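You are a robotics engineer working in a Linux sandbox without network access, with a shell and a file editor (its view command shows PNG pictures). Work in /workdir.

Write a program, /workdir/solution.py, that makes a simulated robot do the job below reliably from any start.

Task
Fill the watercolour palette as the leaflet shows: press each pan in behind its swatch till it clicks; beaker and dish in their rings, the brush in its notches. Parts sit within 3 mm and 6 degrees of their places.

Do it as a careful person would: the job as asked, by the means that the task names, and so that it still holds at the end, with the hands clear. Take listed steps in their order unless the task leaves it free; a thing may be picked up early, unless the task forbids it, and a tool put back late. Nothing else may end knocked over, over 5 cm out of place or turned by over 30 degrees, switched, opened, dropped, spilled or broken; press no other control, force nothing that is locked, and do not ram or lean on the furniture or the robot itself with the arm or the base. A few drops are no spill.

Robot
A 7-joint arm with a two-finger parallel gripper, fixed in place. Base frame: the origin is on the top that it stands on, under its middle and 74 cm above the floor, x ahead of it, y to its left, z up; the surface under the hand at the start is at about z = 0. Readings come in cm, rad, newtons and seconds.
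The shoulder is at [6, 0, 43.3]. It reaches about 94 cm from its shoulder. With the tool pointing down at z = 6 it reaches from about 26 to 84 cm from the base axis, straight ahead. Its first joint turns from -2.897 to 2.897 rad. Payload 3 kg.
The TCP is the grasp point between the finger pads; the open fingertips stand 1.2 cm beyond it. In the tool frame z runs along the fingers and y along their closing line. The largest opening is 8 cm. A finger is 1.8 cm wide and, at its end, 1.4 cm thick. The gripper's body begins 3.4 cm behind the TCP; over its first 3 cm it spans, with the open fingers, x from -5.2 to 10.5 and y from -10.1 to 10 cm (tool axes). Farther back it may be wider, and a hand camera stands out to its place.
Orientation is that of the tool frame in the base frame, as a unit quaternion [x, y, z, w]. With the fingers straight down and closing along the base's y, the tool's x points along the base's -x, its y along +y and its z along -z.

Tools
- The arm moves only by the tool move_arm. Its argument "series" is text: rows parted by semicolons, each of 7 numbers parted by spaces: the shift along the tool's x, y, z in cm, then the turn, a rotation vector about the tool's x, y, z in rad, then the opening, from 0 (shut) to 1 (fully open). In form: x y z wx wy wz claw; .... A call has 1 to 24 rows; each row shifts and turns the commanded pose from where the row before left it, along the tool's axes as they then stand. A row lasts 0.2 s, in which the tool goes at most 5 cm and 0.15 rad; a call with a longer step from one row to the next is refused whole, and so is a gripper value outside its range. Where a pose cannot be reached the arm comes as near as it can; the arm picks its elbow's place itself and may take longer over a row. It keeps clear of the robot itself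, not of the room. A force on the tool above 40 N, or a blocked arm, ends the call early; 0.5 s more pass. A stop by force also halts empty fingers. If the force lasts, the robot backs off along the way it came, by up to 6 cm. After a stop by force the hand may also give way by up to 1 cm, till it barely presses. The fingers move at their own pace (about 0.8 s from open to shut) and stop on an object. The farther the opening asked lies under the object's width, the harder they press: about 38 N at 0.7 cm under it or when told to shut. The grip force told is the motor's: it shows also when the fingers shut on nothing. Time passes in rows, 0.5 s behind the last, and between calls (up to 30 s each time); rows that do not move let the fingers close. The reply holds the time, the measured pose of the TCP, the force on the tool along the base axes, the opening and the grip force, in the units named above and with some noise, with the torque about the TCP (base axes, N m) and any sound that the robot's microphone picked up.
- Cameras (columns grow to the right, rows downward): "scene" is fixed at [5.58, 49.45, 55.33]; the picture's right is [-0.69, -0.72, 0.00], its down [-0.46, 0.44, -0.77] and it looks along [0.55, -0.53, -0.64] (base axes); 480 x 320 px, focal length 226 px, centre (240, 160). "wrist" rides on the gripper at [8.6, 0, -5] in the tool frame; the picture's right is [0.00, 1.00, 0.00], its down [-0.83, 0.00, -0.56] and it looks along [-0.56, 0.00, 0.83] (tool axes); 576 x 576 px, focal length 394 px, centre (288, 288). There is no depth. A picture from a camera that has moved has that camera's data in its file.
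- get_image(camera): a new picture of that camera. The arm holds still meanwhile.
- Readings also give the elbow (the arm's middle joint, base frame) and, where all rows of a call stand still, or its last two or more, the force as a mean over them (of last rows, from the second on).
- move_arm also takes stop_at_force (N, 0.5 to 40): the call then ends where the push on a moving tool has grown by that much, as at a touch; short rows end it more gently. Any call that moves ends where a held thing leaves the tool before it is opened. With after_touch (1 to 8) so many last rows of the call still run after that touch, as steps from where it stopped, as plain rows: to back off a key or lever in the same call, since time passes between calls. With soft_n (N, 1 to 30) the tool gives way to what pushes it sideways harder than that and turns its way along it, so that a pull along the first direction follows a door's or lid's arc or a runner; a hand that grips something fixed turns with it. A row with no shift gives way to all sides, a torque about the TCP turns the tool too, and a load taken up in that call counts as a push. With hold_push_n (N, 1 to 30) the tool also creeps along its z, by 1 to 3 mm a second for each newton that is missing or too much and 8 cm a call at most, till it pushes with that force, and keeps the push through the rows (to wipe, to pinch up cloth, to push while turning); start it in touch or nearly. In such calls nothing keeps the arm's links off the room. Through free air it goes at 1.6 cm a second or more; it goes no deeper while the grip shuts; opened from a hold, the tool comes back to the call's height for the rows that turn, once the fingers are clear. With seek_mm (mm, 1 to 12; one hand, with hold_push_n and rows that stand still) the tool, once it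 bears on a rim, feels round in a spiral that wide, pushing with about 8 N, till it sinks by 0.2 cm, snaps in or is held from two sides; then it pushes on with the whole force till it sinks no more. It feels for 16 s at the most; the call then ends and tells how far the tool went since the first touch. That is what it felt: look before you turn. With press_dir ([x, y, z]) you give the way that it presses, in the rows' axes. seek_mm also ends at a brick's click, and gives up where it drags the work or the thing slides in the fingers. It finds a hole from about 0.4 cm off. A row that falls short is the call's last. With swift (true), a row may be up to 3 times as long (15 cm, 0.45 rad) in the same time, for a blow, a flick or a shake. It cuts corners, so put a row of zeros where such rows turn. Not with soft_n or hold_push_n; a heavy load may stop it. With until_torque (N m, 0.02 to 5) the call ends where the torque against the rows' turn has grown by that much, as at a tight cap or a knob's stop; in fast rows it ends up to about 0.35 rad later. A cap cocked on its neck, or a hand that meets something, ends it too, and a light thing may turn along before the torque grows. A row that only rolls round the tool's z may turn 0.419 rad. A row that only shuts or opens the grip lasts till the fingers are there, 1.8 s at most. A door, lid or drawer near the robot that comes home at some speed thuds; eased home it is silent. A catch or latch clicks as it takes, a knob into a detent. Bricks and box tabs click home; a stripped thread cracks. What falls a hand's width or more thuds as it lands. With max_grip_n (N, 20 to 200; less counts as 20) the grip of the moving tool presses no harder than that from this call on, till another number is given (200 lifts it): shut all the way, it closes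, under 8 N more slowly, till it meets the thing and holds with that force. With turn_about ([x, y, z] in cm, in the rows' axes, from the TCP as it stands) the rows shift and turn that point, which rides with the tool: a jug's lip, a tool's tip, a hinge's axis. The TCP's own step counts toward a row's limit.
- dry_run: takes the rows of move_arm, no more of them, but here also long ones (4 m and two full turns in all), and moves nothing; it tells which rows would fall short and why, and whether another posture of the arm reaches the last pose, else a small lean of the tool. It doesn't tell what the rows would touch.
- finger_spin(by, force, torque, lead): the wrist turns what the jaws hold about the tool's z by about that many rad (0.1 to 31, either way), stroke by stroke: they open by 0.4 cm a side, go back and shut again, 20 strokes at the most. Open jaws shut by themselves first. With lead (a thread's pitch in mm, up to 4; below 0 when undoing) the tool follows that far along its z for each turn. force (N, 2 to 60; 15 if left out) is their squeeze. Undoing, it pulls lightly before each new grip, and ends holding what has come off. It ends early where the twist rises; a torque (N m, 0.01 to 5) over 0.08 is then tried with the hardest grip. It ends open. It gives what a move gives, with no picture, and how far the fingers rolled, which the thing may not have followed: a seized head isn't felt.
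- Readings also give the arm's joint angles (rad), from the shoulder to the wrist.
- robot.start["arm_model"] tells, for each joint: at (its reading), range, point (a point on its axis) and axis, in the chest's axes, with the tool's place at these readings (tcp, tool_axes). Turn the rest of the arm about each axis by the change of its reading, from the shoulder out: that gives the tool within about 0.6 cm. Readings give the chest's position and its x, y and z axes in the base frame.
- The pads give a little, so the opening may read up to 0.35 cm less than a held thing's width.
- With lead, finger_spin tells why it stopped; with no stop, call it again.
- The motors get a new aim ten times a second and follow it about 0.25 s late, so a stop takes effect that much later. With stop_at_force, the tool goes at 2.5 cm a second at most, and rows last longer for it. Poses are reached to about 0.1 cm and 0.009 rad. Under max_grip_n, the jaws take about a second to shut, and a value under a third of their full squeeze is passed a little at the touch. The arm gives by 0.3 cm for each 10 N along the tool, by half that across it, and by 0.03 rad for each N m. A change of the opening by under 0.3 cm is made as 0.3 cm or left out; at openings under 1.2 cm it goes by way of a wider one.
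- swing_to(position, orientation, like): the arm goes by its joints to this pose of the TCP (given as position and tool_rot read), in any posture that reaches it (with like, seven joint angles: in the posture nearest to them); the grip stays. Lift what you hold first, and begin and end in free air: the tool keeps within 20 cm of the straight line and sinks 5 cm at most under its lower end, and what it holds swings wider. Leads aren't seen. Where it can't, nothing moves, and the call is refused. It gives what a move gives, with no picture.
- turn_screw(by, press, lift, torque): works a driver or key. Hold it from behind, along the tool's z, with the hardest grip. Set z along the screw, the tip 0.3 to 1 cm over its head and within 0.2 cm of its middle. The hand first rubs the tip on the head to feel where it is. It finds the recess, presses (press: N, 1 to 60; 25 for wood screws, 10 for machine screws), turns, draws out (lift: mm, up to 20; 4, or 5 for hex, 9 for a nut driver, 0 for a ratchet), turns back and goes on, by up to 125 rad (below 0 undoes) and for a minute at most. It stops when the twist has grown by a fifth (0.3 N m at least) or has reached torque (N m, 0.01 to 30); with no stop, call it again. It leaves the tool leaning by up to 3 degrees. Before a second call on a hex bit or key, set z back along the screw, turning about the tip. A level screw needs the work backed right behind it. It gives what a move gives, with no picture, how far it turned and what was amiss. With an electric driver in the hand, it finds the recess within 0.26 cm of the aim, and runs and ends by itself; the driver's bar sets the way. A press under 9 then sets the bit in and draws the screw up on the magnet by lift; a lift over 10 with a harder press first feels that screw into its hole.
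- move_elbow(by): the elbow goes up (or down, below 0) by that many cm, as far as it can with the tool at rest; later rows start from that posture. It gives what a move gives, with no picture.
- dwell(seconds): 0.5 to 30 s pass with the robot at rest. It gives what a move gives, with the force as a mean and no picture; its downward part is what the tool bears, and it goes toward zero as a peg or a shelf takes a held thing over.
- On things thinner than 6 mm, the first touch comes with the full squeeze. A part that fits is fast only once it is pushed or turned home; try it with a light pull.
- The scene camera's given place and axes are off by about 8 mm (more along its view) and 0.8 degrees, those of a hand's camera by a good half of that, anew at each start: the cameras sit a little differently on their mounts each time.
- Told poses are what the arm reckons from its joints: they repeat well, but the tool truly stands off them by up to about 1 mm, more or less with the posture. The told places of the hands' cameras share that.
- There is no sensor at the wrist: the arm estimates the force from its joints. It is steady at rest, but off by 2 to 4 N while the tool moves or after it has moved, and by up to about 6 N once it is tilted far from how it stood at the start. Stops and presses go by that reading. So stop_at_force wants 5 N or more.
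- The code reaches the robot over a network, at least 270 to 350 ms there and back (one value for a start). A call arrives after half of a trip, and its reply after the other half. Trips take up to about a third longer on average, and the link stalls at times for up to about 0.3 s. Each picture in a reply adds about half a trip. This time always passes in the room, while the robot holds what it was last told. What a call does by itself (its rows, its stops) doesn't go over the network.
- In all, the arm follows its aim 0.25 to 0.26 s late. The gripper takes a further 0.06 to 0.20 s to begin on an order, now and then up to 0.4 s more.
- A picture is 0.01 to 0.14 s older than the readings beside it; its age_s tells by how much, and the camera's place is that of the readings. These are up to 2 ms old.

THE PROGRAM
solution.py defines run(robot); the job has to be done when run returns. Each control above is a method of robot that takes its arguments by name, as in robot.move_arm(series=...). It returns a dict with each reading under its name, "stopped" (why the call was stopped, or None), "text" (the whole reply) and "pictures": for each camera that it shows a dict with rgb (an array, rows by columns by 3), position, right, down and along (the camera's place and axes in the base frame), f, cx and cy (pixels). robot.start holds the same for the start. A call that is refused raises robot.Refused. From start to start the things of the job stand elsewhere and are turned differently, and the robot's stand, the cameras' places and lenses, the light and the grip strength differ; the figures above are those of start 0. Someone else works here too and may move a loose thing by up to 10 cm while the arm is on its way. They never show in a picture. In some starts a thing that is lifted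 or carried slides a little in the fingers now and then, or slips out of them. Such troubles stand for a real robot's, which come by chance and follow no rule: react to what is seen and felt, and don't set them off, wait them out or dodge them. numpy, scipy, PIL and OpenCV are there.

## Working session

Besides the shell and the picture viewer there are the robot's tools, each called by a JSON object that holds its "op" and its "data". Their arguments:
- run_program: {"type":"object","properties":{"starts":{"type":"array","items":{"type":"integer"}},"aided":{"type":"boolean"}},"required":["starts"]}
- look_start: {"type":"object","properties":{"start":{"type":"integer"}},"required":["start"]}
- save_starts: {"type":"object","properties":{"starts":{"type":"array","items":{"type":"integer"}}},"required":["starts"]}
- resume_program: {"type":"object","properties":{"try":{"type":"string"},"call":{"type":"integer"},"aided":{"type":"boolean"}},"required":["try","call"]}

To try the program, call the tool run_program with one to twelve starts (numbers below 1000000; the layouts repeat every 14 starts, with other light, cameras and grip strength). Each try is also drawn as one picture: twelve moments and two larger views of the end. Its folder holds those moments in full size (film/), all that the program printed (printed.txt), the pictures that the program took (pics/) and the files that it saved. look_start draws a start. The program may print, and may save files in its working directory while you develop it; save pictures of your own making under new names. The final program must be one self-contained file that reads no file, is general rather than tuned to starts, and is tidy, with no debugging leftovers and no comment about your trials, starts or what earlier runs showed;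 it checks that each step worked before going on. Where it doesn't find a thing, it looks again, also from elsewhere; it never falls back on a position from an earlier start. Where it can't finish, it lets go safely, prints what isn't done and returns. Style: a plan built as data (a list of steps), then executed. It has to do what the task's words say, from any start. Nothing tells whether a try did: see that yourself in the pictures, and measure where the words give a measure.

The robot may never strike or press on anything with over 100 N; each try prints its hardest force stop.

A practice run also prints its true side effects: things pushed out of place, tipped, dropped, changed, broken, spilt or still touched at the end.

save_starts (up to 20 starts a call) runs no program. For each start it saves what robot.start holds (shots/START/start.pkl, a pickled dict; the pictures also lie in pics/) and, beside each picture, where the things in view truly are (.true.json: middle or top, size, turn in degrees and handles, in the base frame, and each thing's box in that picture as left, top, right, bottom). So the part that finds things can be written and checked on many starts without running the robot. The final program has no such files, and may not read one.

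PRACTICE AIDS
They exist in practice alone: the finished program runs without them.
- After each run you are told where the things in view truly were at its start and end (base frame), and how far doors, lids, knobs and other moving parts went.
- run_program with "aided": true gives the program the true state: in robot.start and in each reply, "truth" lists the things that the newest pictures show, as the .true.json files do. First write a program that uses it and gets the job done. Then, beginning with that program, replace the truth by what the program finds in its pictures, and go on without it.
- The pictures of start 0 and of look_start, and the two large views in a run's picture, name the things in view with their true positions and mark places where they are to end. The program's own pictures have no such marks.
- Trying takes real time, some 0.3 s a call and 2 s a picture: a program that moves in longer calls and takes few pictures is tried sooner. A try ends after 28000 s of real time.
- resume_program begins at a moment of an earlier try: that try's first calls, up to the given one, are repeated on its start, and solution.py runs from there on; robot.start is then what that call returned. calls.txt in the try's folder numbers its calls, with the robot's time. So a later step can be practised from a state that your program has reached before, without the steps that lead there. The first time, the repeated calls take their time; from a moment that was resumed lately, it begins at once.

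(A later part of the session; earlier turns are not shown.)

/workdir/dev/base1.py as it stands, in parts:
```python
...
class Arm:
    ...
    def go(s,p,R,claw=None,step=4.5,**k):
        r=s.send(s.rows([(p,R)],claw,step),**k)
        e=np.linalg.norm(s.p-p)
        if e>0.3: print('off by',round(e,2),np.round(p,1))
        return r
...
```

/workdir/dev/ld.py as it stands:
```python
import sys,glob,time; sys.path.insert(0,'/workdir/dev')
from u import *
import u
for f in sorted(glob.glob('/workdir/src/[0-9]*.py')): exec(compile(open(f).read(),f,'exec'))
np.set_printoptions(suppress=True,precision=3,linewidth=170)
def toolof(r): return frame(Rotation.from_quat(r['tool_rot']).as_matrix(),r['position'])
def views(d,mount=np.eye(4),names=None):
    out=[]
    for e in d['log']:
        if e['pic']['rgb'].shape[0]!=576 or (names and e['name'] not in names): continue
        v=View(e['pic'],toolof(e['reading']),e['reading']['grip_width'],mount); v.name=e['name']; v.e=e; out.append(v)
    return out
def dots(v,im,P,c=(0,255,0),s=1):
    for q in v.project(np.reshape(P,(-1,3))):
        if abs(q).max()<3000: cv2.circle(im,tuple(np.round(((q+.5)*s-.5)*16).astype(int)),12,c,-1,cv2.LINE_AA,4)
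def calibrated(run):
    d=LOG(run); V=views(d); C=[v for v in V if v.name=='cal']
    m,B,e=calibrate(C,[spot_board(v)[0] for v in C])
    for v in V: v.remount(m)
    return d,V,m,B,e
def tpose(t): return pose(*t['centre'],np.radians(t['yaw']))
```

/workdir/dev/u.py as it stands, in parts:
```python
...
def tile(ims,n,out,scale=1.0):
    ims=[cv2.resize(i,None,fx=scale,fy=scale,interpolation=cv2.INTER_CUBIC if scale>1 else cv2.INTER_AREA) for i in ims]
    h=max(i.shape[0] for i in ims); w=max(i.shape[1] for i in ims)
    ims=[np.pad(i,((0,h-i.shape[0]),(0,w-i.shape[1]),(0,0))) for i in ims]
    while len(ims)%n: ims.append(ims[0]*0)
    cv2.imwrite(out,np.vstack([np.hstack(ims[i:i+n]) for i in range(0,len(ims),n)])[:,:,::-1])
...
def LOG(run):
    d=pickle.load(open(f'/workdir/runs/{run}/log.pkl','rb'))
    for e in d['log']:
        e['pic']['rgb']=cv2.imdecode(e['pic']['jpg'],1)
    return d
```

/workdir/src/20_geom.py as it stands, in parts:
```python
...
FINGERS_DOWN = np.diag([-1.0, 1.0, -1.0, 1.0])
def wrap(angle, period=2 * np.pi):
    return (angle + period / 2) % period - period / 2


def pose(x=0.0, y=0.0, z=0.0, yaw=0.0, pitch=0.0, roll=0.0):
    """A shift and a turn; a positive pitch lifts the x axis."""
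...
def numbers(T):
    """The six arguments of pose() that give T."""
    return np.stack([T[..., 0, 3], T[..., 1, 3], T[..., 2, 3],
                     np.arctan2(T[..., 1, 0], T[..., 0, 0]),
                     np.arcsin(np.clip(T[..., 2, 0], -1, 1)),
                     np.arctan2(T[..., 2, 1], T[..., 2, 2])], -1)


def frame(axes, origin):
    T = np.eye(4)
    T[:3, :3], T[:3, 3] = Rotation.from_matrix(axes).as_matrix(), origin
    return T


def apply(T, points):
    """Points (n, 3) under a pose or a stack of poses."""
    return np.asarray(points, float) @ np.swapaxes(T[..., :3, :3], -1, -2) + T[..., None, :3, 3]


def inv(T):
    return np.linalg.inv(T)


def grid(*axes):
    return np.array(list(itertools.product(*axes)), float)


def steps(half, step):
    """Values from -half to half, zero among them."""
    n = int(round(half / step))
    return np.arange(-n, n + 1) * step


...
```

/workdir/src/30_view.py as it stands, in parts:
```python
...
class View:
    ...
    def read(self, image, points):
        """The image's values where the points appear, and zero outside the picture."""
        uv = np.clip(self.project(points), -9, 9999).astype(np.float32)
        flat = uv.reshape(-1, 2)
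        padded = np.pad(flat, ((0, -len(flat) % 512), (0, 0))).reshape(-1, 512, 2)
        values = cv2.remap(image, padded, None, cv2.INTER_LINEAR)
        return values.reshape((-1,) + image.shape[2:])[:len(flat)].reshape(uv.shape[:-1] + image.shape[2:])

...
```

View /workdir/tmp/a.png

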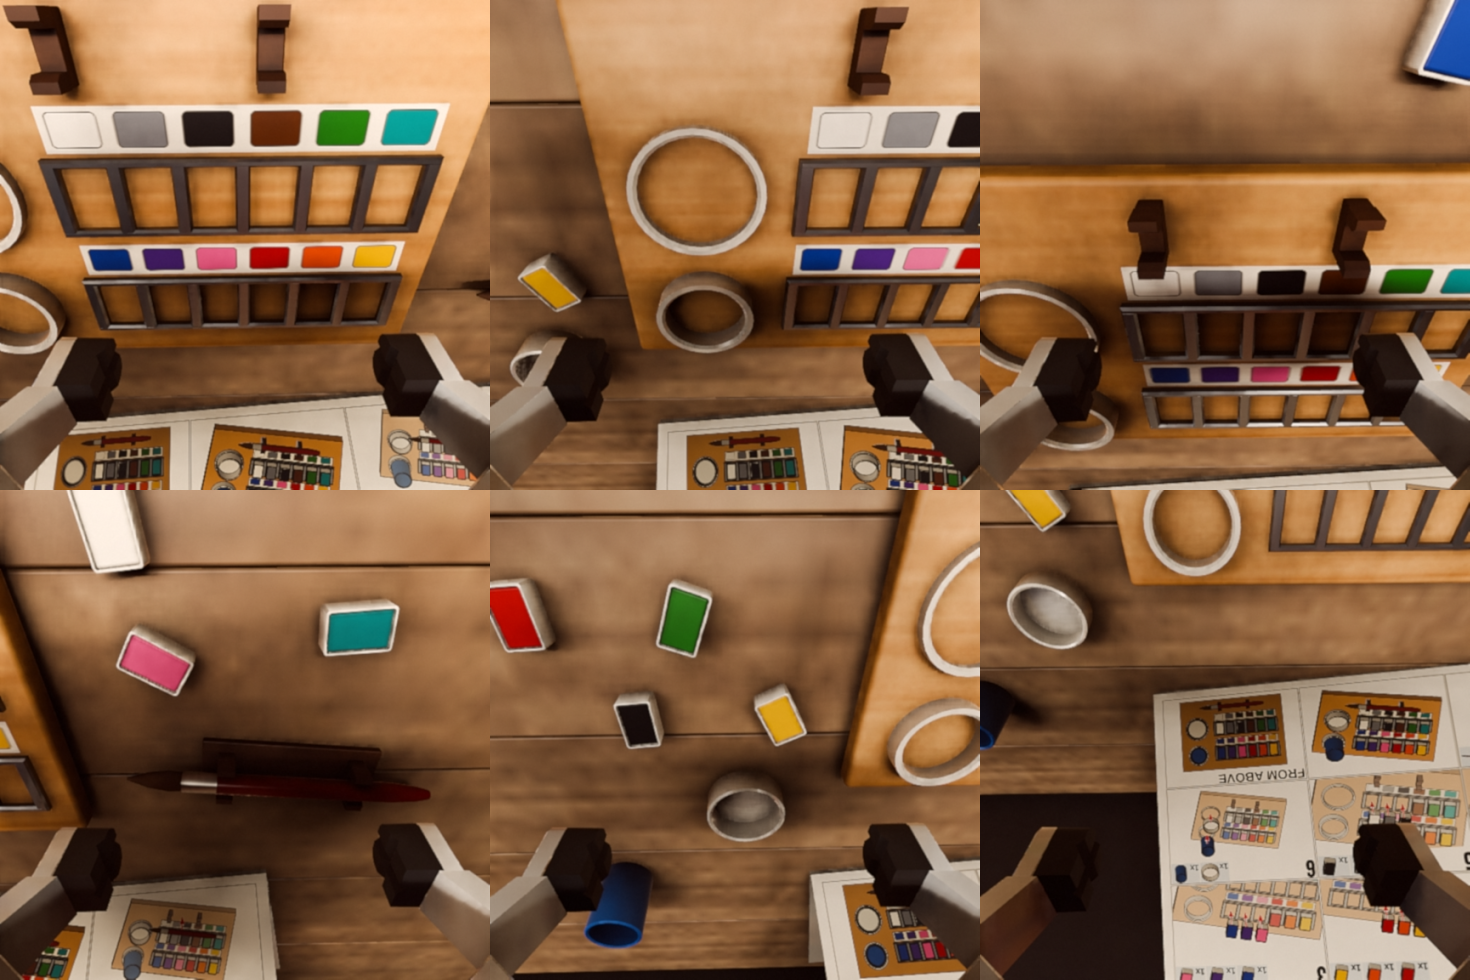

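```bash
cd /workdir && cat >> src/20_geom.py <<'E'


def box(x, y, z):
    """A box between the given limits, as the matrix that maps the cube -1..1 onto it."""
    limits = np.array([x, y, z], float)
    return pose(*limits.mean(1)) @ np.diag([*np.ptp(limits, axis=1) / 2, 1.0])


def drum(radius, z):
    """Four boxes that together make an upright octagon."""
    side = radius * np.tan(np.pi / 8)
    return pose(yaw=np.arange(4) * np.pi / 4) @ box((-radius, radius), (-side, side), z)


def gaps(a, b):
    """How far apart boxes are at least, pair by pair; below zero where they overlap."""
    edges = np.swapaxes(np.concatenate([a[:, :3, :3], b[:, :3, :3]], 2), 1, 2)
    crosses = np.cross(edges[:, :3, None], edges[:, None, 3:]).reshape(-1, 9, 3)
    axes = np.concatenate([edges, crosses + 1e-9], 1)
    axes /= np.linalg.norm(axes, axis=2, keepdims=True)
    apart = np.abs(axes @ (a - b)[:, :3, 3:])[..., 0]
    return (apart - np.abs(axes @ np.swapaxes(edges, 1, 2)).sum(2)).max(1)


def clearance(bodies, obstacles, enough=3.0):
    """For each body (n, boxes, 4, 4) its least gap to the obstacles."""
    parts = bodies.reshape(-1, 4, 4)
    reach = np.abs(parts[:, None, :3, :3]).sum(-1) + np.abs(obstacles[:, :3, :3]).sum(-1)
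    near = np.abs(parts[:, None, :3, 3] - obstacles[:, :3, 3]) < reach + enough
    i, j = np.nonzero(near.all(-1))
    least = np.full(len(bodies), enough)
    np.minimum.at(least, i // bodies.shape[1], gaps(parts[i], obstacles[j]))
    return least
E
cat > src/25_kit.py <<'E'


# ---------------------------------------------------------------------------------------
# The things, each in a frame about its middle
# ---------------------------------------------------------------------------------------

@dataclass(eq=False)
class Shape:
    """Half sizes, the turns that leave it the same, and how high the fingertips may take it."""
    half: tuple
    turns: np.ndarray
    heights: tuple
    round: bool = False

    @property
    def solid(self):
        x, y, z = self.half
        return drum(x, (-z, z)) if self.round else box((-x, x), (-y, y), (-z, z))[None]


ANY_TURN = pose(yaw=np.radians(np.arange(0, 360, 15)))
PAN = Shape((1.05, 1.6, 0.7), pose(yaw=[0, np.pi]), (0.62, 0.27))
BEAKER = Shape((2.25, 2.25, 2.6), ANY_TURN, (2.6, 0.6), round=True)
DISH = Shape((2.75, 2.75, 1.0), ANY_TURN, (0.72, 0.3), round=True)
BRUSH = Shape((9.1, 0.6, 0.6), pose(roll=[0, 0.25, -0.25, 0.5, -0.5]), (-0.2, 0.2))

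# How a thing can lie: upright, on one of its sides or ends, or upside down.
FACES = pose(pitch=np.pi * np.array([0, 0.5, -0.5, 0, 0, 1]), roll=np.pi * np.array([0, 0, 0, 0.5, -0.5, 0]))
QUARTER_TURNS = np.array([0, 1, 1, 1, 1, 2])

BOARD_SOLID = np.array(
    [box((-14.5, 14.5), (-10, 10), (-BOARD_TOP, 0))]
    + [box((-12.7, 4.8), (y - 2.05, y + 2.05), (0, 0.4)) for y in (5.5, -1.5)]
    + [box((x - 0.5, x + 0.5), (-9.7, -5.9), (0, 1.8)) for x in (-5, 3)]
    + [*pose(9.8, 5.8) @ drum(2.82, (0, 1.15)), *pose(9.8, -1.8) @ drum(3.27, (0, 0.47))])
REST_SOLID = np.array([box((-6.1, 4.9), (-2, 2), (-1.9, -1.2))]
                      + [box((x - 0.5, x + 0.5), (-1.8, 1.8), (-1.9, 0.4)) for x in (-4.6, 3.4)])
# The leaflet's frame: origin in the middle of its lower edge, y up the sheet.
LEAFLET_SIZE = (42.0, 29.7)
LEAFLET_LEAN = 1.103
LEAFLET_SOLID = np.array([box((-21, 21), (0, 29.7), (-8, 0)),
                          pose(roll=-LEAFLET_LEAN) @ box((-21, 21), (11, 19.5), (0, 20))])


@dataclass(eq=False)
class Thing:
    """A part of the kit: its place in the board frame, and where it was last seen."""
    name: str
    shape: Shape
    place: np.ndarray
    pose: np.ndarray = None
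    done: bool = False


def resting(T):
    """The frame of a thing turned so that z points up, and the number of the face it lies on."""
    face = np.argmax((T @ inv(FACES))[:, 2, 2])
    return T @ inv(FACES[face]), face


class Trouble(Exception):
    """Something did not go as meant."""
E
cat > src/50_arm.py <<'E'


# ---------------------------------------------------------------------------------------
# The arm
# ---------------------------------------------------------------------------------------

FINGERTIP = 1.22
FULL_OPENING = 8.0
SHOULDER = np.array([6.0, 0.0, 0.0])
HAND_SOLID = np.array([box((-2.2, 2.2), (-8.5, 8.5), (-6, -3.4)), box((-2.4, 2.4), (-10.1, 10.1), (-11, -4.0)),
                       box((-3.2, 3.2), (-7, 7), (-11, -5.5)), box((-5.2, 0), (-2, 2), (-11, -4.4)),
                       box((0, 10.6), (-2.6, 2.6), (-12, -6.0)), *drum(5.0, (-29, -11))])
STAND_SOLID = np.array([box((-19.5, 14.7), (-13.3, 21.4), (7, 10)), *drum(11, (0, 7)),
                        box((-9.5, 13.5), (-9, 9), (10, 24)), *pose(*SHOULDER) @ drum(7.5, (24, 50)),
                        box((-19.5, -12.5), (14, 21), (10, 90))])


def fingers_solid(opening):
    w = opening / 2
    finger = np.array([box((-0.9, 0.9), (w, w + 1.46), (-0.7, FINGERTIP)),
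                       box((-1.05, 1.05), (w + 0.3, w + 2.3), (-1.6, -0.5)),
                       box((-1.1, 1.1), (w + 0.9, w + 3.0), (-3.6, -1.6))])
    return np.concatenate([finger, pose(yaw=np.pi) @ finger])


def polar(tool):
    """Radius, bearing and height of the TCP about the shoulder, and the hand's turn from there."""
    x, y, z, yaw, pitch, roll = np.moveaxis(numbers(pose(*-SHOULDER) @ tool @ FINGERS_DOWN), -1, 0)
    bearing = np.arctan2(y, x)
    turn = wrap(yaw - bearing - np.pi / 4) + np.pi / 4
    return np.stack([np.hypot(x, y), bearing, z, turn, pitch, roll], -1)


def from_polar(radius, bearing, z, turn=0.0, pitch=0.0, roll=0.0):
    return pose(*SHOULDER, bearing) @ pose(radius, 0, z, turn, pitch, roll) @ FINGERS_DOWN


class Chain:
    """The arm's kinematics, from the model that the robot tells."""

    def __init__(self, start):
        model = start["arm_model"]
        chest = frame(np.transpose(start["chest axes"]), start["chest position"])
        self.zero = np.array(model["at"])
        self.low, self.high = np.transpose(model["range"]) + [[0.04], [-0.04]]
        self.points, self.axes = apply(chest, model["point"]), model["axis"] @ chest[:3, :3].T
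        self.axes /= np.linalg.norm(self.axes, axis=1, keepdims=True)
        self.tool = chest @ frame(np.transpose(model["tool_axes"]), model["tcp"])
        self.limbs = np.array([self.limb(3, 4, 3, 7.5), self.limb(5, 6, 5, 5.5)])

    def limb(self, first, last, across, radius):
        """A box round the link between two joints."""
        along = self.points[last] - self.points[first]
        length = np.linalg.norm(along)
        axes = np.c_[along / length, self.axes[across], np.cross(along / length, self.axes[across])]
        return frame(axes, self.points[first]) @ box((-radius, length + 5), (-radius - 1, radius + 1), (-radius, radius))

    def links(self, joints):
        """How each link has moved since the start (n, 7, 4, 4)."""
        turns = Rotation.from_rotvec(((joints - self.zero)[..., None] * self.axes).reshape(-1, 3))
        moved = np.tile(np.eye(4), (len(joints), 7, 1, 1))
        moved[..., :3, :3] = turns.as_matrix().reshape(-1, 7, 3, 3)
        moved[..., :3, 3] = self.points - (moved[..., :3, :3] @ self.points[..., None])[..., 0]
        for j in range(1, 7):
            moved[:, j] = moved[:, j - 1] @ moved[:, j]
        return moved

    def solid(self, joints, carried):
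        """The boxes of forearm, wrist and hand, and those that ride with the tool."""
        links = self.links(joints)
        hand = links[:, 6:] @ self.tool @ np.concatenate([HAND_SOLID, carried])
        return np.concatenate([links[:, (3, 5)] @ self.limbs, hand], 1)

    def solve(self, tools):
        """Joint angles for tool poses, with the elbow up, and whether each is reached."""
        _, bearing, _, turn, _, _ = polar(tools).T
        joints = np.tile([0, 0.3, 0, 2.3, 0, 0.6, 0], (len(tools), 1))
        joints[:, 0], joints[:, 6] = bearing, -turn
        elbow_up = np.diag([0, 0, 1e-3, 0, 0, 0, 0])
        for _ in range(30):
            links = self.links(joints)
            now = links[:, 6] @ self.tool
            axes = (links[..., :3, :3] @ self.axes[..., None])[..., 0]
            points = (links[..., :3, :3] @ self.points[..., None])[..., 0] + links[..., :3, 3]
            twist = Rotation.from_matrix(tools[:, :3, :3] @ np.swapaxes(now[:, :3, :3], 1, 2)).as_rotvec()
            error = np.c_[(tools - now)[:, :3, 3] / 30, twist]
            effects = np.concatenate([np.cross(axes, now[:, None, :3, 3] - points) / 30, axes], 2)
            for _ in range(2):
                normal = effects @ np.swapaxes(effects, 1, 2) + elbow_up + 3e-4 * np.eye(7)
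                step = np.linalg.solve(normal, effects @ error[..., None] - (joints @ elbow_up)[..., None])[..., 0]
                effects[(joints <= self.low) & (step < 0) | (joints >= self.high) & (step > 0)] = 0
            step *= np.minimum(1, 0.35 / (np.abs(step).max(1, keepdims=True) + 1e-9))
            joints = np.clip(joints + step, self.low, self.high)
        return joints, (np.linalg.norm(error, axis=1) < 0.003) & (np.abs(joints[:, 2]) < 0.6)


class Arm:
    """The robot's controls, in terms of tool poses."""

    def __init__(self, robot):
        self.robot, self.chain = robot, Chain(robot.start)
        self.note(robot.start)
        self.aim, self.opening = self.tool, self.width

    def note(self, reading):
        self.tool = frame(Rotation.from_quat(reading["tool_rot"]).as_matrix(), reading["position"])
        self.joints = np.array(reading["joint angles"])
        self.width, self.push = reading["grip_width"], reading["wrist_force"][2]
        self.stopped, self.clicked = reading["stopped"], "snap" in reading["text"]
        if self.stopped:
            self.aim = self.tool

    def rows(self, goal, pace):
        """The rows of a straight move from the commanded pose."""
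        change = inv(self.aim) @ goal
        shift, turn = change[:3, 3], Rotation.from_matrix(change[:3, :3]).as_rotvec()
        n = int(max(np.linalg.norm(shift) / pace, np.linalg.norm(turn) / 0.1)) + 1
        shifts = Rotation.from_rotvec(np.outer(np.arange(n), -turn / n)).apply(shift / n)
        return [" ".join(f"{v:.4f}" for v in (*s, *turn / n, self.opening / FULL_OPENING)) for s in shifts]

    def slide(self, goal, opening=None, pace=2.0, **options):
        """Go straight to a pose, at pace cm a row, and tell whether the arm got through."""
        if opening is not None:
            self.opening = min(opening, FULL_OPENING)
        rows, self.aim = self.rows(goal, pace), goal
        for i in range(0, len(rows), 24):
            self.note(self.robot.move_arm(series=";".join(rows[i:i + 24]), **options))
            if self.stopped:
                return False
        return True

    def grip(self, opening):
        self.slide(self.aim, opening)

    def reaches(self, goal):
        """Whether the straight way to a pose is in reach and clear of the robot itself."""
        return "fall short" not in self.robot.dry_run(series=";".join(self.rows(goal, 2.0)[:24]))["text"]

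    def swing(self, goal, joints):
        try:
            reading = self.robot.swing_to(position=goal[:3, 3].tolist(), like=joints.tolist(),
                                          orientation=Rotation.from_matrix(goal[:3, :3]).as_quat().tolist())
        except self.robot.Refused as refusal:
            raise Trouble(f"the arm refused a move ({refusal})")
        self.aim = goal
        self.note(reading)
        return not self.stopped
E
cat > src/60_plan.py <<'E'


# ---------------------------------------------------------------------------------------
# Choosing grasps, places and routes
# ---------------------------------------------------------------------------------------

TABLE_SOLID = box((-200, 200), (-200, 200), (-10, 0))[None]
PICK_PLAY, RELEASE_PLAY = 1.2, 0.8
# Stops on a route: the share of the way, the rise, and the share of the way back to mid-reach.
ROUTES = ([[]] + [[(0.5, rise, 0)] for rise in (0, 2.5, 5)]
          + [[(0.25, rise, 0), (0.75, rise, 0)] for rise in (0, 2.5, 5)]
          + [[(0, rise, inward), (0.33, rise, inward), (0.67, rise, inward), (1, rise, inward)]
             for rise in (2.5, 5, 10, 20, 32) for inward in (0, 0.3, 0.8)])


@dataclass
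class Grasp:
    """The tool's pose in the thing's frame, and the thing's pose and width once it is held."""
    tool: np.ndarray
    held: np.ndarray
    width: float
    opening: float
    cost: float


def grasps(thing):
    """Ways to take a thing as it lies, the plainest first."""
    shape = thing.shape
    face = 0 if shape is BRUSH else resting(thing.pose)[1]
    half = np.abs(FACES[face, :3, :3]) @ shape.half
    circular = shape.round and face in (0, 5)
    turn, twist, pitch, roll, height, shift = grid(
        np.radians(np.arange(0, 360, 15 if circular else 90)),
        (0, -0.22, 0.22) if shape is PAN else (0,),
        np.radians([0, -10, 10, -20, 20, -27, 27, -33, 33, -40, -47]),
        (0, -0.25, 0.25, -0.5, 0.5) if shape is BRUSH else (0, -0.12, 0.12),
        shape.heights,
        (0, -1, 1, -2, 2) if shape is BRUSH else (0, -0.5) if circular else (0,)).T
    width = 2 * (np.abs(np.c_[np.sin(turn), np.cos(turn)]) @ half[:2] if not circular else half[:1] + 0 * turn)
    opening = width + PICK_PLAY + 3 * np.abs(twist) + np.abs(roll)
    lift = height - half[2] + 0.9 * np.abs(np.sin(pitch))
    if shape is BRUSH:
        approach = pose(roll=roll, x=0) @ pose(shift, 0, 0, turn) @ pose(0.7 * np.sin(pitch), 0, lift, 0, pitch)
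        square = approach
    else:
        along = pose(shift + 0.7 * np.sin(pitch), 0, lift + (opening / 2 + 1.46) * np.abs(roll))
        approach = pose(yaw=turn + twist) @ along @ pose(pitch=pitch, roll=roll)
        square = pose(yaw=turn) @ along @ pose(pitch=pitch)
    tools, squares = (inv(FACES[face]) @ T @ FINGERS_DOWN @ pose(z=-FINGERTIP) for T in (approach, square))
    cost = (1.5 * np.abs(pitch) + 4 * np.abs(twist) + (3 if shape is BRUSH else 10) * np.abs(roll)
            + 0.3 * (height != shape.heights[0]) + np.abs(shift) / half[0])
    return [Grasp(tools[i], inv(squares[i]), width[i], opening[i], cost[i])
            for i in np.argsort(cost, kind="stable") if opening[i] < FULL_OPENING]


class Bench:
    """What is known of the table, and which moves are free on it."""

    def __init__(self, chain, things):
        self.chain, self.things = chain, things
        self.board = self.leaflet = self.rest = None
        self.table_points = [np.zeros(2)]

    def supports(self):
        """Boxes that the fingertips may come very near to."""
        placed = ((self.board, BOARD_SOLID), (self.rest, REST_SOLID))
        return np.concatenate([TABLE_SOLID] + [T @ solid for T, solid in placed if T is not None])

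    def obstacles(self, *without):
        """All other boxes."""
        placed = [(self.leaflet, LEAFLET_SOLID)] + [(t.pose, t.shape.solid) for t in self.things if t not in without]
        return np.concatenate([STAND_SOLID] + [T @ solid for T, solid in placed if T is not None])

    def ease(self, ways, opening, own, obstacles):
        """The cost of moving the open hand along each way (n, stops, 4, 4); infinite where it can't.

        own holds the boxes of the thing between the fingers, in the tool frame at the first stop.
        """
        fingers, n, stops = fingers_solid(opening), *ways.shape[:2]
        hand = np.concatenate([HAND_SOLID, fingers])
        cost = np.full(n, np.inf)
        if clearance(hand[None], own)[0] < 0.1:
            return cost
        rough = clearance(ways[:, 0, None] @ hand, np.concatenate([self.supports(), obstacles]), 0.2)
        free = np.flatnonzero(rough > 0.1)
        if len(free):
            joints, reached = self.chain.solve(ways[free].reshape(-1, 4, 4))
            solid = self.chain.solid(joints, fingers)
            near, room = (clearance(solid, boxes, 1.0).reshape(-1, stops).min(1) for boxes in (self.supports(), obstacles))
            strain = np.maximum(0, 0.3 - np.minimum(joints - self.chain.low, self.chain.high - joints)).sum(1)
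            good = reached.reshape(-1, stops).all(1) & (near > 0.05) & (room > 0.1)
            cost[free[good]] = (1.5 * (1 - room) ** 2 + strain.reshape(-1, stops).max(1))[good]
        return cost

    def free_spot(self, thing):
        """A place on the bare table, in easy reach, at which a thing can be taken from all sides."""
        outline = cv2.convexHull(np.array(self.table_points, np.float32))
        spots = from_polar(*grid(np.arange(38, 66, 3), steps(2.4, 0.06), [0]).T)[:, :3, 3]
        spots = spots[[cv2.pointPolygonTest(outline, (x, y), True) > 0 for x, y, _ in spots]]
        others = np.concatenate([self.supports()[1:], self.obstacles(thing)])
        room = clearance(pose(*spots.T)[:, None] @ box((0, 0.1), (0, 0.1), (0, 6)), others, 13.0)
        near = thing.pose[:3, 3] if thing.pose is not None else self.board[:3, 3]
        return spots[np.argmax(room - 0.05 * np.linalg.norm(spots - near, axis=1))]

    def set_downs(self, thing, held, spot):
        """Poses for a held thing and what is left to do from each: its place first, then the free spot."""
        shape = thing.shape
        poses, left = [self.board @ thing.place @ shape.turns], [np.zeros(len(shape.turns))]
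        bearing = np.arctan2(*(spot - SHOULDER)[1::-1])
        for face, quarters in zip(FACES[:1] if shape is BRUSH else FACES, QUARTER_TURNS):
            lying = face @ (shape.turns if shape is BRUSH else np.eye(4)[None])
            lying = (lying[:, None] @ held_lean(held)).reshape(-1, 4, 4)
            height = (np.abs(lying[:, 2, :3]) @ shape.half if shape is not BRUSH else np.full(len(lying), shape.half[2]))
            heading = numbers(lying @ inv(held) @ FINGERS_DOWN)[:, 3]
            for turn in (0, np.pi / 2):
                poses.append(pose(spot[0], spot[1], height, bearing + turn - heading) @ lying)
                left.append(1.2 + 3 * quarters + 3 * np.arccos(np.clip((lying @ inv(face))[:, 2, 2], -1, 1)) * (shape is not BRUSH))
        return np.concatenate(poses), np.concatenate(left)
E
```

```text
(no output)
```

```bash
cd /workdir && python - <<'E'
import re
s=open('src/50_arm.py').read()
s=s.replace('''def fingers_solid(opening):
    w = opening / 2
    finger = np.array([box((-0.9, 0.9), (w, w + 1.46), (-0.7, FINGERTIP)),
                       box((-1.05, 1.05), (w + 0.3, w + 2.3), (-1.6, -0.5)),
                       box((-1.1, 1.1), (w + 0.9, w + 3.0), (-3.6, -1.6))])
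    return np.concatenate([finger, pose(yaw=np.pi) @ finger])
''','''def hand_solid(opening):
    """The boxes of the hand in the tool frame, for one opening or for several."""
    finger = pose(y=np.asarray(opening)[..., None] / 2) @ FINGER_SOLID
    palm = np.broadcast_to(PALM_SOLID, np.shape(opening) + PALM_SOLID.shape)
    return np.concatenate([palm, finger, pose(yaw=np.pi) @ finger], -3)
''')
s=s.replace('HAND_SOLID = np.array([box((-2.2','''FINGER_SOLID = np.array([box((-0.9, 0.9), (0, 1.46), (-0.7, FINGERTIP)),
                         box((-1.05, 1.05), (0.3, 2.3), (-1.6, -0.5)), box((-1.1, 1.1), (0.9, 3.0), (-3.6, -1.6))])
PALM_SOLID = np.array([box((-2.2''')
s=s.replace('''    def solid(self, joints, carried):
        """The boxes of forearm, wrist and hand, and those that ride with the tool."""
        links = self.links(joints)
        hand = links[:, 6:] @ self.tool @ np.concatenate([HAND_SOLID, carried])
        return np.concatenate([links[:, (3, 5)] @ self.limbs, hand], 1)
''','''    def solid(self, joints, hand):
        """The boxes of forearm and wrist, and those given in the tool frame, in each posture."""
        links = self.links(joints)
        return np.concatenate([links[:, (3, 5)] @ self.limbs, links[:, 6:] @ self.tool @ hand], 1)
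''')
open('src/50_arm.py','w').write(s)
s=open('src/25_kit.py').read()
s=s.replace("pose(roll=[0, 0.25, -0.25, 0.5, -0.5])","pose(yaw=[0])")
open('src/25_kit.py','w').write(s)
E
cat > src/60_plan.py <<'E'


# ---------------------------------------------------------------------------------------
# Choosing grasps, places and routes
# ---------------------------------------------------------------------------------------

TABLE_SOLID = box((-200, 200), (-200, 200), (-10, 0))[None]
PICK_PLAY, RELEASE_PLAY = 1.2, 0.8
HOVER = 4.0
# Stops on a route: the share of the way, the rise, and the share of the way back to mid-reach.
ROUTES = ([[]] + [[(0.5, rise, 0)] for rise in (0, 2.5, 5)]
          + [[(0.25, rise, 0), (0.75, rise, 0)] for rise in (0, 2.5, 5)]
          + [[(share, rise, inward) for share in (0, 0.33, 0.67, 1)]
             for rise in (2.5, 5, 10, 20, 32) for inward in (0, 0.3, 0.8)])


@dataclass(eq=False)
class Grasp:
    """The tool's pose in the thing's frame, and the thing's pose in the tool frame once it is held."""
    thing: Thing
    tool: np.ndarray
    held: np.ndarray
    width: float
    opening: float
    cost: float


def grasps(thing):
    """Ways to take a thing as it lies, the plainest first.

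    A grasp that is twisted or rolled a little leaves the thing square in the fingers all the same.
    """
    shape, face = thing.shape, resting(thing.pose)[1]
    half = np.abs(FACES[face, :3, :3]) @ shape.half
    circular = shape.round and QUARTER_TURNS[face] != 1
    turn, twist, pitch, roll, height, shift = grid(
        np.radians(np.arange(0, 360, 15 if circular else 90)),
        (0, -0.22, 0.22) if shape is PAN else (0,),
        np.radians([0, -10, 10, -20, 20, -27, 27, -33, 33, -40, -47]),
        (0, -0.2, 0.2, -0.4, 0.4) if shape is BRUSH else (0, -0.12, 0.12),
        shape.heights,
        (0, -1, 1, -2, 2) if shape is BRUSH else (0, -0.5, 0.5) if circular else (0,)).T
    width = 2 * np.where(np.abs(np.sin(turn)) > 0.5, half[0], half[1])
    opening = width + PICK_PLAY + 2 * np.abs(twist)
    tips = pose(shift + 0.7 * np.sin(pitch), 0, height - half[2] + 0.9 * np.abs(np.sin(pitch)), 0, pitch)
    tools, squares = (inv(FACES[face]) @ T @ tips @ FINGERS_DOWN @ pose(z=-FINGERTIP)
                      for T in (pose(yaw=turn + twist, roll=roll), pose(yaw=turn)))
    cost = (1.5 * np.abs(pitch) + 4 * np.abs(twist) + 10 * np.abs(roll)
            + 0.3 * (height != shape.heights[0]) + 2 * np.abs(shift) / half[0])
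    order = np.argsort(cost, kind="stable")
    return [Grasp(thing, tools[i], inv(squares[i]), width[i], opening[i], cost[i])
            for i in order[opening[order] < FULL_OPENING]]


class Bench:
    """What is known of the table, and which moves are free on it."""

    def __init__(self, chain, things):
        self.chain, self.things = chain, things
        self.board = self.leaflet = self.rest = None
        self.table_points = [np.zeros(2)]

    def supports(self):
        """Boxes that the fingertips may come very near to."""
        placed = ((self.board, BOARD_SOLID), (self.rest, REST_SOLID))
        return np.concatenate([TABLE_SOLID] + [T @ solid for T, solid in placed if T is not None])

    def obstacles(self, *without):
        """All other boxes."""
        placed = [(self.leaflet, LEAFLET_SOLID)] + [(t.pose, t.shape.solid) for t in self.things if t not in without]
        return np.concatenate([STAND_SOLID] + [T @ solid for T, solid in placed if T is not None])

    def ease(self, ways, hands, supports, obstacles):
        """The cost of taking each hand along its way (n, stops, 4, 4); infinite where it can't go."""
        cost, stops = np.full(len(ways), np.inf), ways.shape[1]
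        hands = np.broadcast_to(hands, (len(ways),) + hands.shape[-3:])
        free = np.flatnonzero(clearance(ways[:, :1] @ hands, np.concatenate([supports, obstacles]), 0.2) > 0.1)
        if len(free):
            joints, reached = self.chain.solve(ways[free].reshape(-1, 4, 4))
            solid = self.chain.solid(joints, np.repeat(hands[free], stops, 0))
            near, room = (clearance(solid, boxes, 1.0).reshape(-1, stops).min(1) for boxes in (supports, obstacles))
            strain = np.maximum(0, 0.3 - np.minimum(joints - self.chain.low, self.chain.high - joints)).sum(1)
            good = reached.reshape(-1, stops).all(1) & (near > 0.02) & (room > 0.1)
            cost[free[good]] = (2 * (1 - room) ** 2 + strain.reshape(-1, stops).max(1))[good]
        return cost

    def free_spot(self, thing):
        """A place on the bare table, in easy reach, at which a thing can be taken from all sides."""
        outline = cv2.convexHull(np.array(self.table_points, np.float32))
        spots = from_polar(*grid(np.arange(38, 66, 3), steps(2.4, 0.06), [0]).T)[:, :3, 3]
        spots = spots[[cv2.pointPolygonTest(outline, (x, y), False) > 0 for x, y, _ in spots]]
        others = np.concatenate([self.supports()[1:], self.obstacles(thing)])
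        room = clearance(pose(*spots.T)[:, None] @ box((0, 0.1), (0, 0.1), (0, 6)), others, 12.0)
        return spots[np.argmax(room - 0.05 * np.linalg.norm(spots - thing.pose[:3, 3], axis=1))]

    def choose_place(self, grasp, spot, final):
        """Where to put a held thing: its pose, whether that is its place, and the cost.

        If its place is out of the question it goes to the free spot, as upright as can be.
        """
        thing, tool = grasp.thing, inv(grasp.held)
        hand = hand_solid(grasp.width + RELEASE_PLAY)

        def best(poses, extra):
            ways = pose(z=[0, 1.5, HOVER]) @ (poses @ tool)[:, None]
            cost = extra + self.ease(ways, hand, self.supports(), self.obstacles(thing))
            cost += 0.05 * np.abs(polar(poses @ tool)[:, 3] - 0.5)
            return poses[np.argmin(cost)], cost.min()

        if final:
            place, cost = best(self.board @ thing.place @ thing.shape.turns, 0.0)
            if np.isfinite(cost):
                return place, True, cost
        face, lean, turn = grid(range(len(FACES)), (0, -0.2, 0.2), (0, np.pi / 2)).T
        faces = FACES[face.astype(int)]
        lying = pose(pitch=lean) @ pose(yaw=-numbers(faces @ tool @ FINGERS_DOWN)[:, 3]) @ faces
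        height = np.abs(lying[:, 2, :3]) @ thing.shape.half
        poses = pose(spot[0], spot[1], height, polar(pose(*spot))[1] + turn) @ lying
        place, cost = best(poses, 1.2 + 3 * QUARTER_TURNS[face.astype(int)] + 3 * np.abs(lean))
        return place, False, cost

    def choose_grasp(self, thing, final, shunned=(), without=()):
        """The grasp that costs least, with putting the thing down counted in; None if there is none."""
        options = [g for g in grasps(thing) if not any(np.allclose(g.tool, s.tool) for s in shunned)]
        supports = np.concatenate([self.supports(), thing.pose @ thing.shape.solid])
        obstacles, spot = self.obstacles(thing, *without), self.free_spot(thing)
        best, least = None, np.inf
        for batch in (options[i:i + 48] for i in range(0, len(options), 48)):
            if batch[0].cost >= least:
                break
            ways = thing.pose @ np.array([g.tool for g in batch])[:, None] @ pose(z=[0, -1.5, -HOVER])
            costs = self.ease(ways, hand_solid([g.opening for g in batch]), supports, obstacles)
            costs += [g.cost for g in batch]
            for i in np.argsort(costs)[:6]:
                if costs[i] < least:
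                    total = costs[i] + self.choose_place(batch[i], spot, final)[2]
                    if total < least:
                        best, least = batch[i], total
        return best

    def routes(self, start, joints, goal, hand, *without):
        """Free routes for the hand, each a list of tool poses with their joint angles."""
        ends = polar(np.array([start, goal]))
        obstacles = np.concatenate([self.supports(), self.obstacles(*without)])
        share, rise, inward = np.array([stop for route in ROUTES for stop in route]).T
        stops = ends[0] + np.outer(share, ends[1] - ends[0])
        stops[:, 0] += inward * (45 - stops[:, 0])
        stops[:, 2] = np.maximum(stops[:, 2], ends[:, 2].min() + rise)
        stops[:, 4:] *= 1 - inward[:, None]
        poses = np.concatenate([from_polar(*stops.T), [goal]])
        angles, reached = self.chain.solve(poses)
        tight = []
        for route, end in zip(ROUTES, np.cumsum([len(route) for route in ROUTES])):
            chosen = [*range(end - len(route), end), -1]
            if not reached[chosen].all():
                continue
            path = np.concatenate([np.linspace(a, b, 3 + int(np.abs(b - a).max() / 0.03))
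                                   for a, b in itertools.pairwise([joints, *angles[chosen]])])
            solid = self.chain.solid(path, hand)
            room = clearance(solid, obstacles, 1.5)
            gone = np.r_[0, np.cumsum(np.linalg.norm(np.diff(solid[:, -1, :3, 3], axis=0), axis=1))]
            wanted = np.minimum(1.5, np.minimum(room[0] + 0.2 * gone, room[-1] + 0.2 * (gone[-1] - gone)))
            if (room > wanted - 0.15).all():
                yield list(zip(poses[chosen], angles[chosen]))
            elif room.min() > min(0.1, room[0] - 0.05):
                tight.append((np.sum(np.maximum(0, wanted - room)), chosen))
        for _, chosen in sorted(tight):
            yield list(zip(poses[chosen], angles[chosen]))
E
cat > dev/plantest.py <<'E'
exec(open('dev/ld.py').read())
def bench_from(T,start):
    things=[Thing(n+' paint pan',PAN,pose(*BAYS[k][:2],0.7)) for k,n in enumerate(PAINTS)]
    things+=[Thing('water beaker',BEAKER,pose(9.8,5.8,2.6)),Thing('porcelain dish',DISH,pose(9.8,-1.8,1.0)),Thing('mop brush',BRUSH,pose(-0.4,-7.8,1.35))]
    b=Bench(Chain(start),things)
    for t in things:
        if t.name in T: t.pose=tpose(T[t.name]); b.table_points.append(t.pose[:2,3])
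    b.board=tpose(T['palette board'])
    if 'leaflet' in T: b.leaflet=tpose(T['leaflet'])@pose(0,-9.65,-13.3,roll=LEAFLET_LEAN)
    if 'mop brush' in T: b.rest=things[-1].pose.copy()
    return b
def simulate(b,start):
    tool=from_polar(45,0,35); q=b.chain.solve(tool[None])[0][0]
    for t in b.things:
        if t.pose is None: continue
        for k in range(3):
            t0=time.time(); g=b.choose_grasp(t,True)
            if g is None: print(t.name,'NO GRASP',polar(t.pose)[:2]); break
            place,final,c=b.choose_place(g,b.free_spot(t),True); t1=time.time()
            a=t.pose@g.tool@pose(z=-HOVER); r1=next(b.routes(tool,q,a,hand_solid(g.opening)),None)
            e=pose(z=HOVER)@place@inv(g.held); r2=None
            if r1: r2=next(b.routes(a,r1[-1][1],e,np.concatenate([hand_solid(g.width),g.held@t.shape.solid]),t),None)
            if g.cost>0 or not final or not r2 or len(r2)>3 or len(r1)>3 or c>.5: print(' ',t.name[:9].ljust(9),polar(t.pose@g.tool).round(2),'w',g.width,'cost %.2f'%g.cost,final,'%.2f'%c,'routes',r1 and len(r1),r2 and len(r2),'%.1fs %.1fs'%(t1-t0,time.time()-t1))
            if r2: tool,q=pose(z=6)@e,b.chain.solve((pose(z=6)@e)[None])[0][0]
            t.pose=place
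            if final: break
if __name__=='__main__':
  for run in sys.argv[1:]:
    d=LOG(run); print(run,len(d['T'])); simulate(bench_from(d['T'],d['start']),d['start'])
E
python dev/plantest.py 004_start0 004_start2 006_start15 006_start17 006_start18
```

```text
004_start0 17
  red paint [25.71 -0.46  2.07  1.32 -0.35  0.  ] w 3.2 cost 0.52 True 0.10 routes 1 2 0.1s 0.0s
  purple pa [22.34  0.29  2.07  0.5  -0.35  0.  ] w 3.2 cost 0.52 True 0.10 routes 1 2 0.1s 0.0s
  grey pain [28.63  0.65  1.98  0.2  -0.17  0.  ] w 3.2 cost 0.26 True 0.03 routes 1 2 0.0s 0.0s
  porcelain [42.82 -0.31  1.94 -0.37  0.    0.  ] w 5.5 cost 0.00 True 0.04 routes 1 5 0.1s 0.0s
004_start2 18
  orange pa [26.34 -0.15  1.98 -0.71 -0.17  0.  ] w 3.2 cost 0.26 True 0.12 routes 1 2 0.1s 0.0s
  red paint [75.02 -1.22  2.07 -1.87 -0.35  0.  ] w 2.1 cost 0.52 False 1.22 routes 3 1 0.3s 0.0s
  pink pain [29.05 -0.57  1.98  0.25 -0.17  0.  ] w 3.2 cost 0.26 True 0.11 routes 1 2 0.0s 0.0s
  blue pain [18.91 -0.87  2.11 -0.8  -0.82  0.  ] w 3.2 cost 1.23 True 0.08 routes 1 3 0.1s 0.0s
  teal pain [25.33 -0.39  1.98  1.1  -0.17  0.  ] w 2.1 cost 0.26 True 0.02 routes 3 1 0.0s 0.0s
  brown pai [17.01 -1.37  2.11 -0.6  -0.82  0.  ] w 3.2 cost 2.11 True 0.08 routes 1 2 0.1s 0.0s
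  white pai [24.56 -0.65  2.07 -0.84 -0.35  0.  ] w 3.2 cost 0.52 True 0.16 routes 1 2 0.1s 0.0s
  porcelain [64.85 -1.07  1.94  0.35  0.    0.  ] w 5.5 cost 0.00 True 0.06 routes 1 5 0.1s 0.0s
006_start15 18
  red paint [39.1  -0.01  1.84 -0.91  0.    0.  ] w 2.1 cost 0.00 False 1.22 routes 1 2 0.2s 0.0s
  pink pain [60.32  0.67  1.84 -1.66  0.    0.  ] w 2.1 cost 0.00 False 1.22 routes 1 1 0.2s 0.0s
  blue pain [66.33  0.61  1.84 -1.22  0.    0.  ] w 2.1 cost 0.00 False 1.22 routes 1 1 0.2s 0.0s
  black pai [20.52  0.08  2.07  0.31 -0.35  0.  ] w 3.2 cost 0.52 True 0.10 routes 1 2 0.0s 0.0s
  grey pain [24.71  0.24  1.98  0.05 -0.17  0.  ] w 3.2 cost 0.26 True 0.03 routes 1 2 0.0s 0.0s
  porcelain [17.01 -0.62  2.23  0.26 -0.7   0.  ] w 5.5 cost 1.05 True 0.04 routes 1 5 0.3s 0.0s
  mop brush [81.89  0.35  2.84  0.89  0.17 -0.2 ] w 1.2 cost 2.56 True 0.01 routes 1 2 0.1s 0.0s
006_start17 17
  yellow pa [34.6  -0.01  1.84 -0.85  0.    0.  ] w 2.1 cost 0.00 True 0.08 routes 1 5 0.0s 0.1s
  orange pa [79.95  0.52  1.98  0.28  0.17  0.  ] w 3.2 cost 0.26 True 0.05 routes 1 1 0.0s 0.0s
  red paint [25.39 -0.21  2.07  1.53 -0.35  0.  ] w 3.2 cost 0.52 True 0.09 routes 2 3 0.1s 0.1s
  purple pa [23.27  0.57  2.07  0.49 -0.35  0.  ] w 3.2 cost 0.52 True 0.09 routes 1 2 0.1s 0.0s
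  green pai [29.4   0.14  1.84 -0.96  0.    0.  ] w 2.1 cost 0.00 False 1.22 routes 1 1 0.2s 0.0s
  black pai [22.04  0.15  2.07  0.85 -0.35  0.  ] w 3.2 cost 0.52 True 0.10 routes 1 2 0.0s 0.0s
  grey pain [25.69  0.28  1.98 -0.   -0.17  0.  ] w 3.2 cost 0.26 True 0.03 routes 1 2 0.0s 0.0s
  porcelain [31.22 -0.7   1.94 -1.22  0.    0.  ] w 5.5 cost 0.00 True 0.06 routes 1 5 0.1s 0.1s
006_start18 18
  orange pa [29.73  1.7   1.84  3.02  0.    0.  ] w 2.1 cost 0.00 False 1.22 routes 1 3 0.2s 0.0s
  pink pain [32.16  1.26  1.84  3.25  0.    0.  ] w 2.1 cost 0.00 False 1.22 routes 1 2 0.2s 0.0s
  blue pain [20.45  1.08  2.13 -0.81 -0.7   0.  ] w 3.2 cost 1.93 True 0.20 routes 1 2 0.1s 0.0s
  teal pain [29.78  1.45  2.07  0.45 -0.35  0.  ] w 2.1 cost 0.52 True 0.00 routes 1 1 0.0s 0.0s
  brown pai [26.12  1.17  2.13 -1.26 -0.7   0.  ] w 3.2 cost 1.05 True 0.20 routes 1 2 0.1s 0.0s
  white pai [24.39  1.54  2.13 -0.09 -0.58  0.  ] w 2.1 cost 0.86 False 1.23 routes 1 2 0.2s 0.0s
  porcelain [69.36  0.61  1.94 -0.58  0.    0.  ] w 5.5 cost 0.00 True 0.00 routes 1 5 0.1s 0.0s
```

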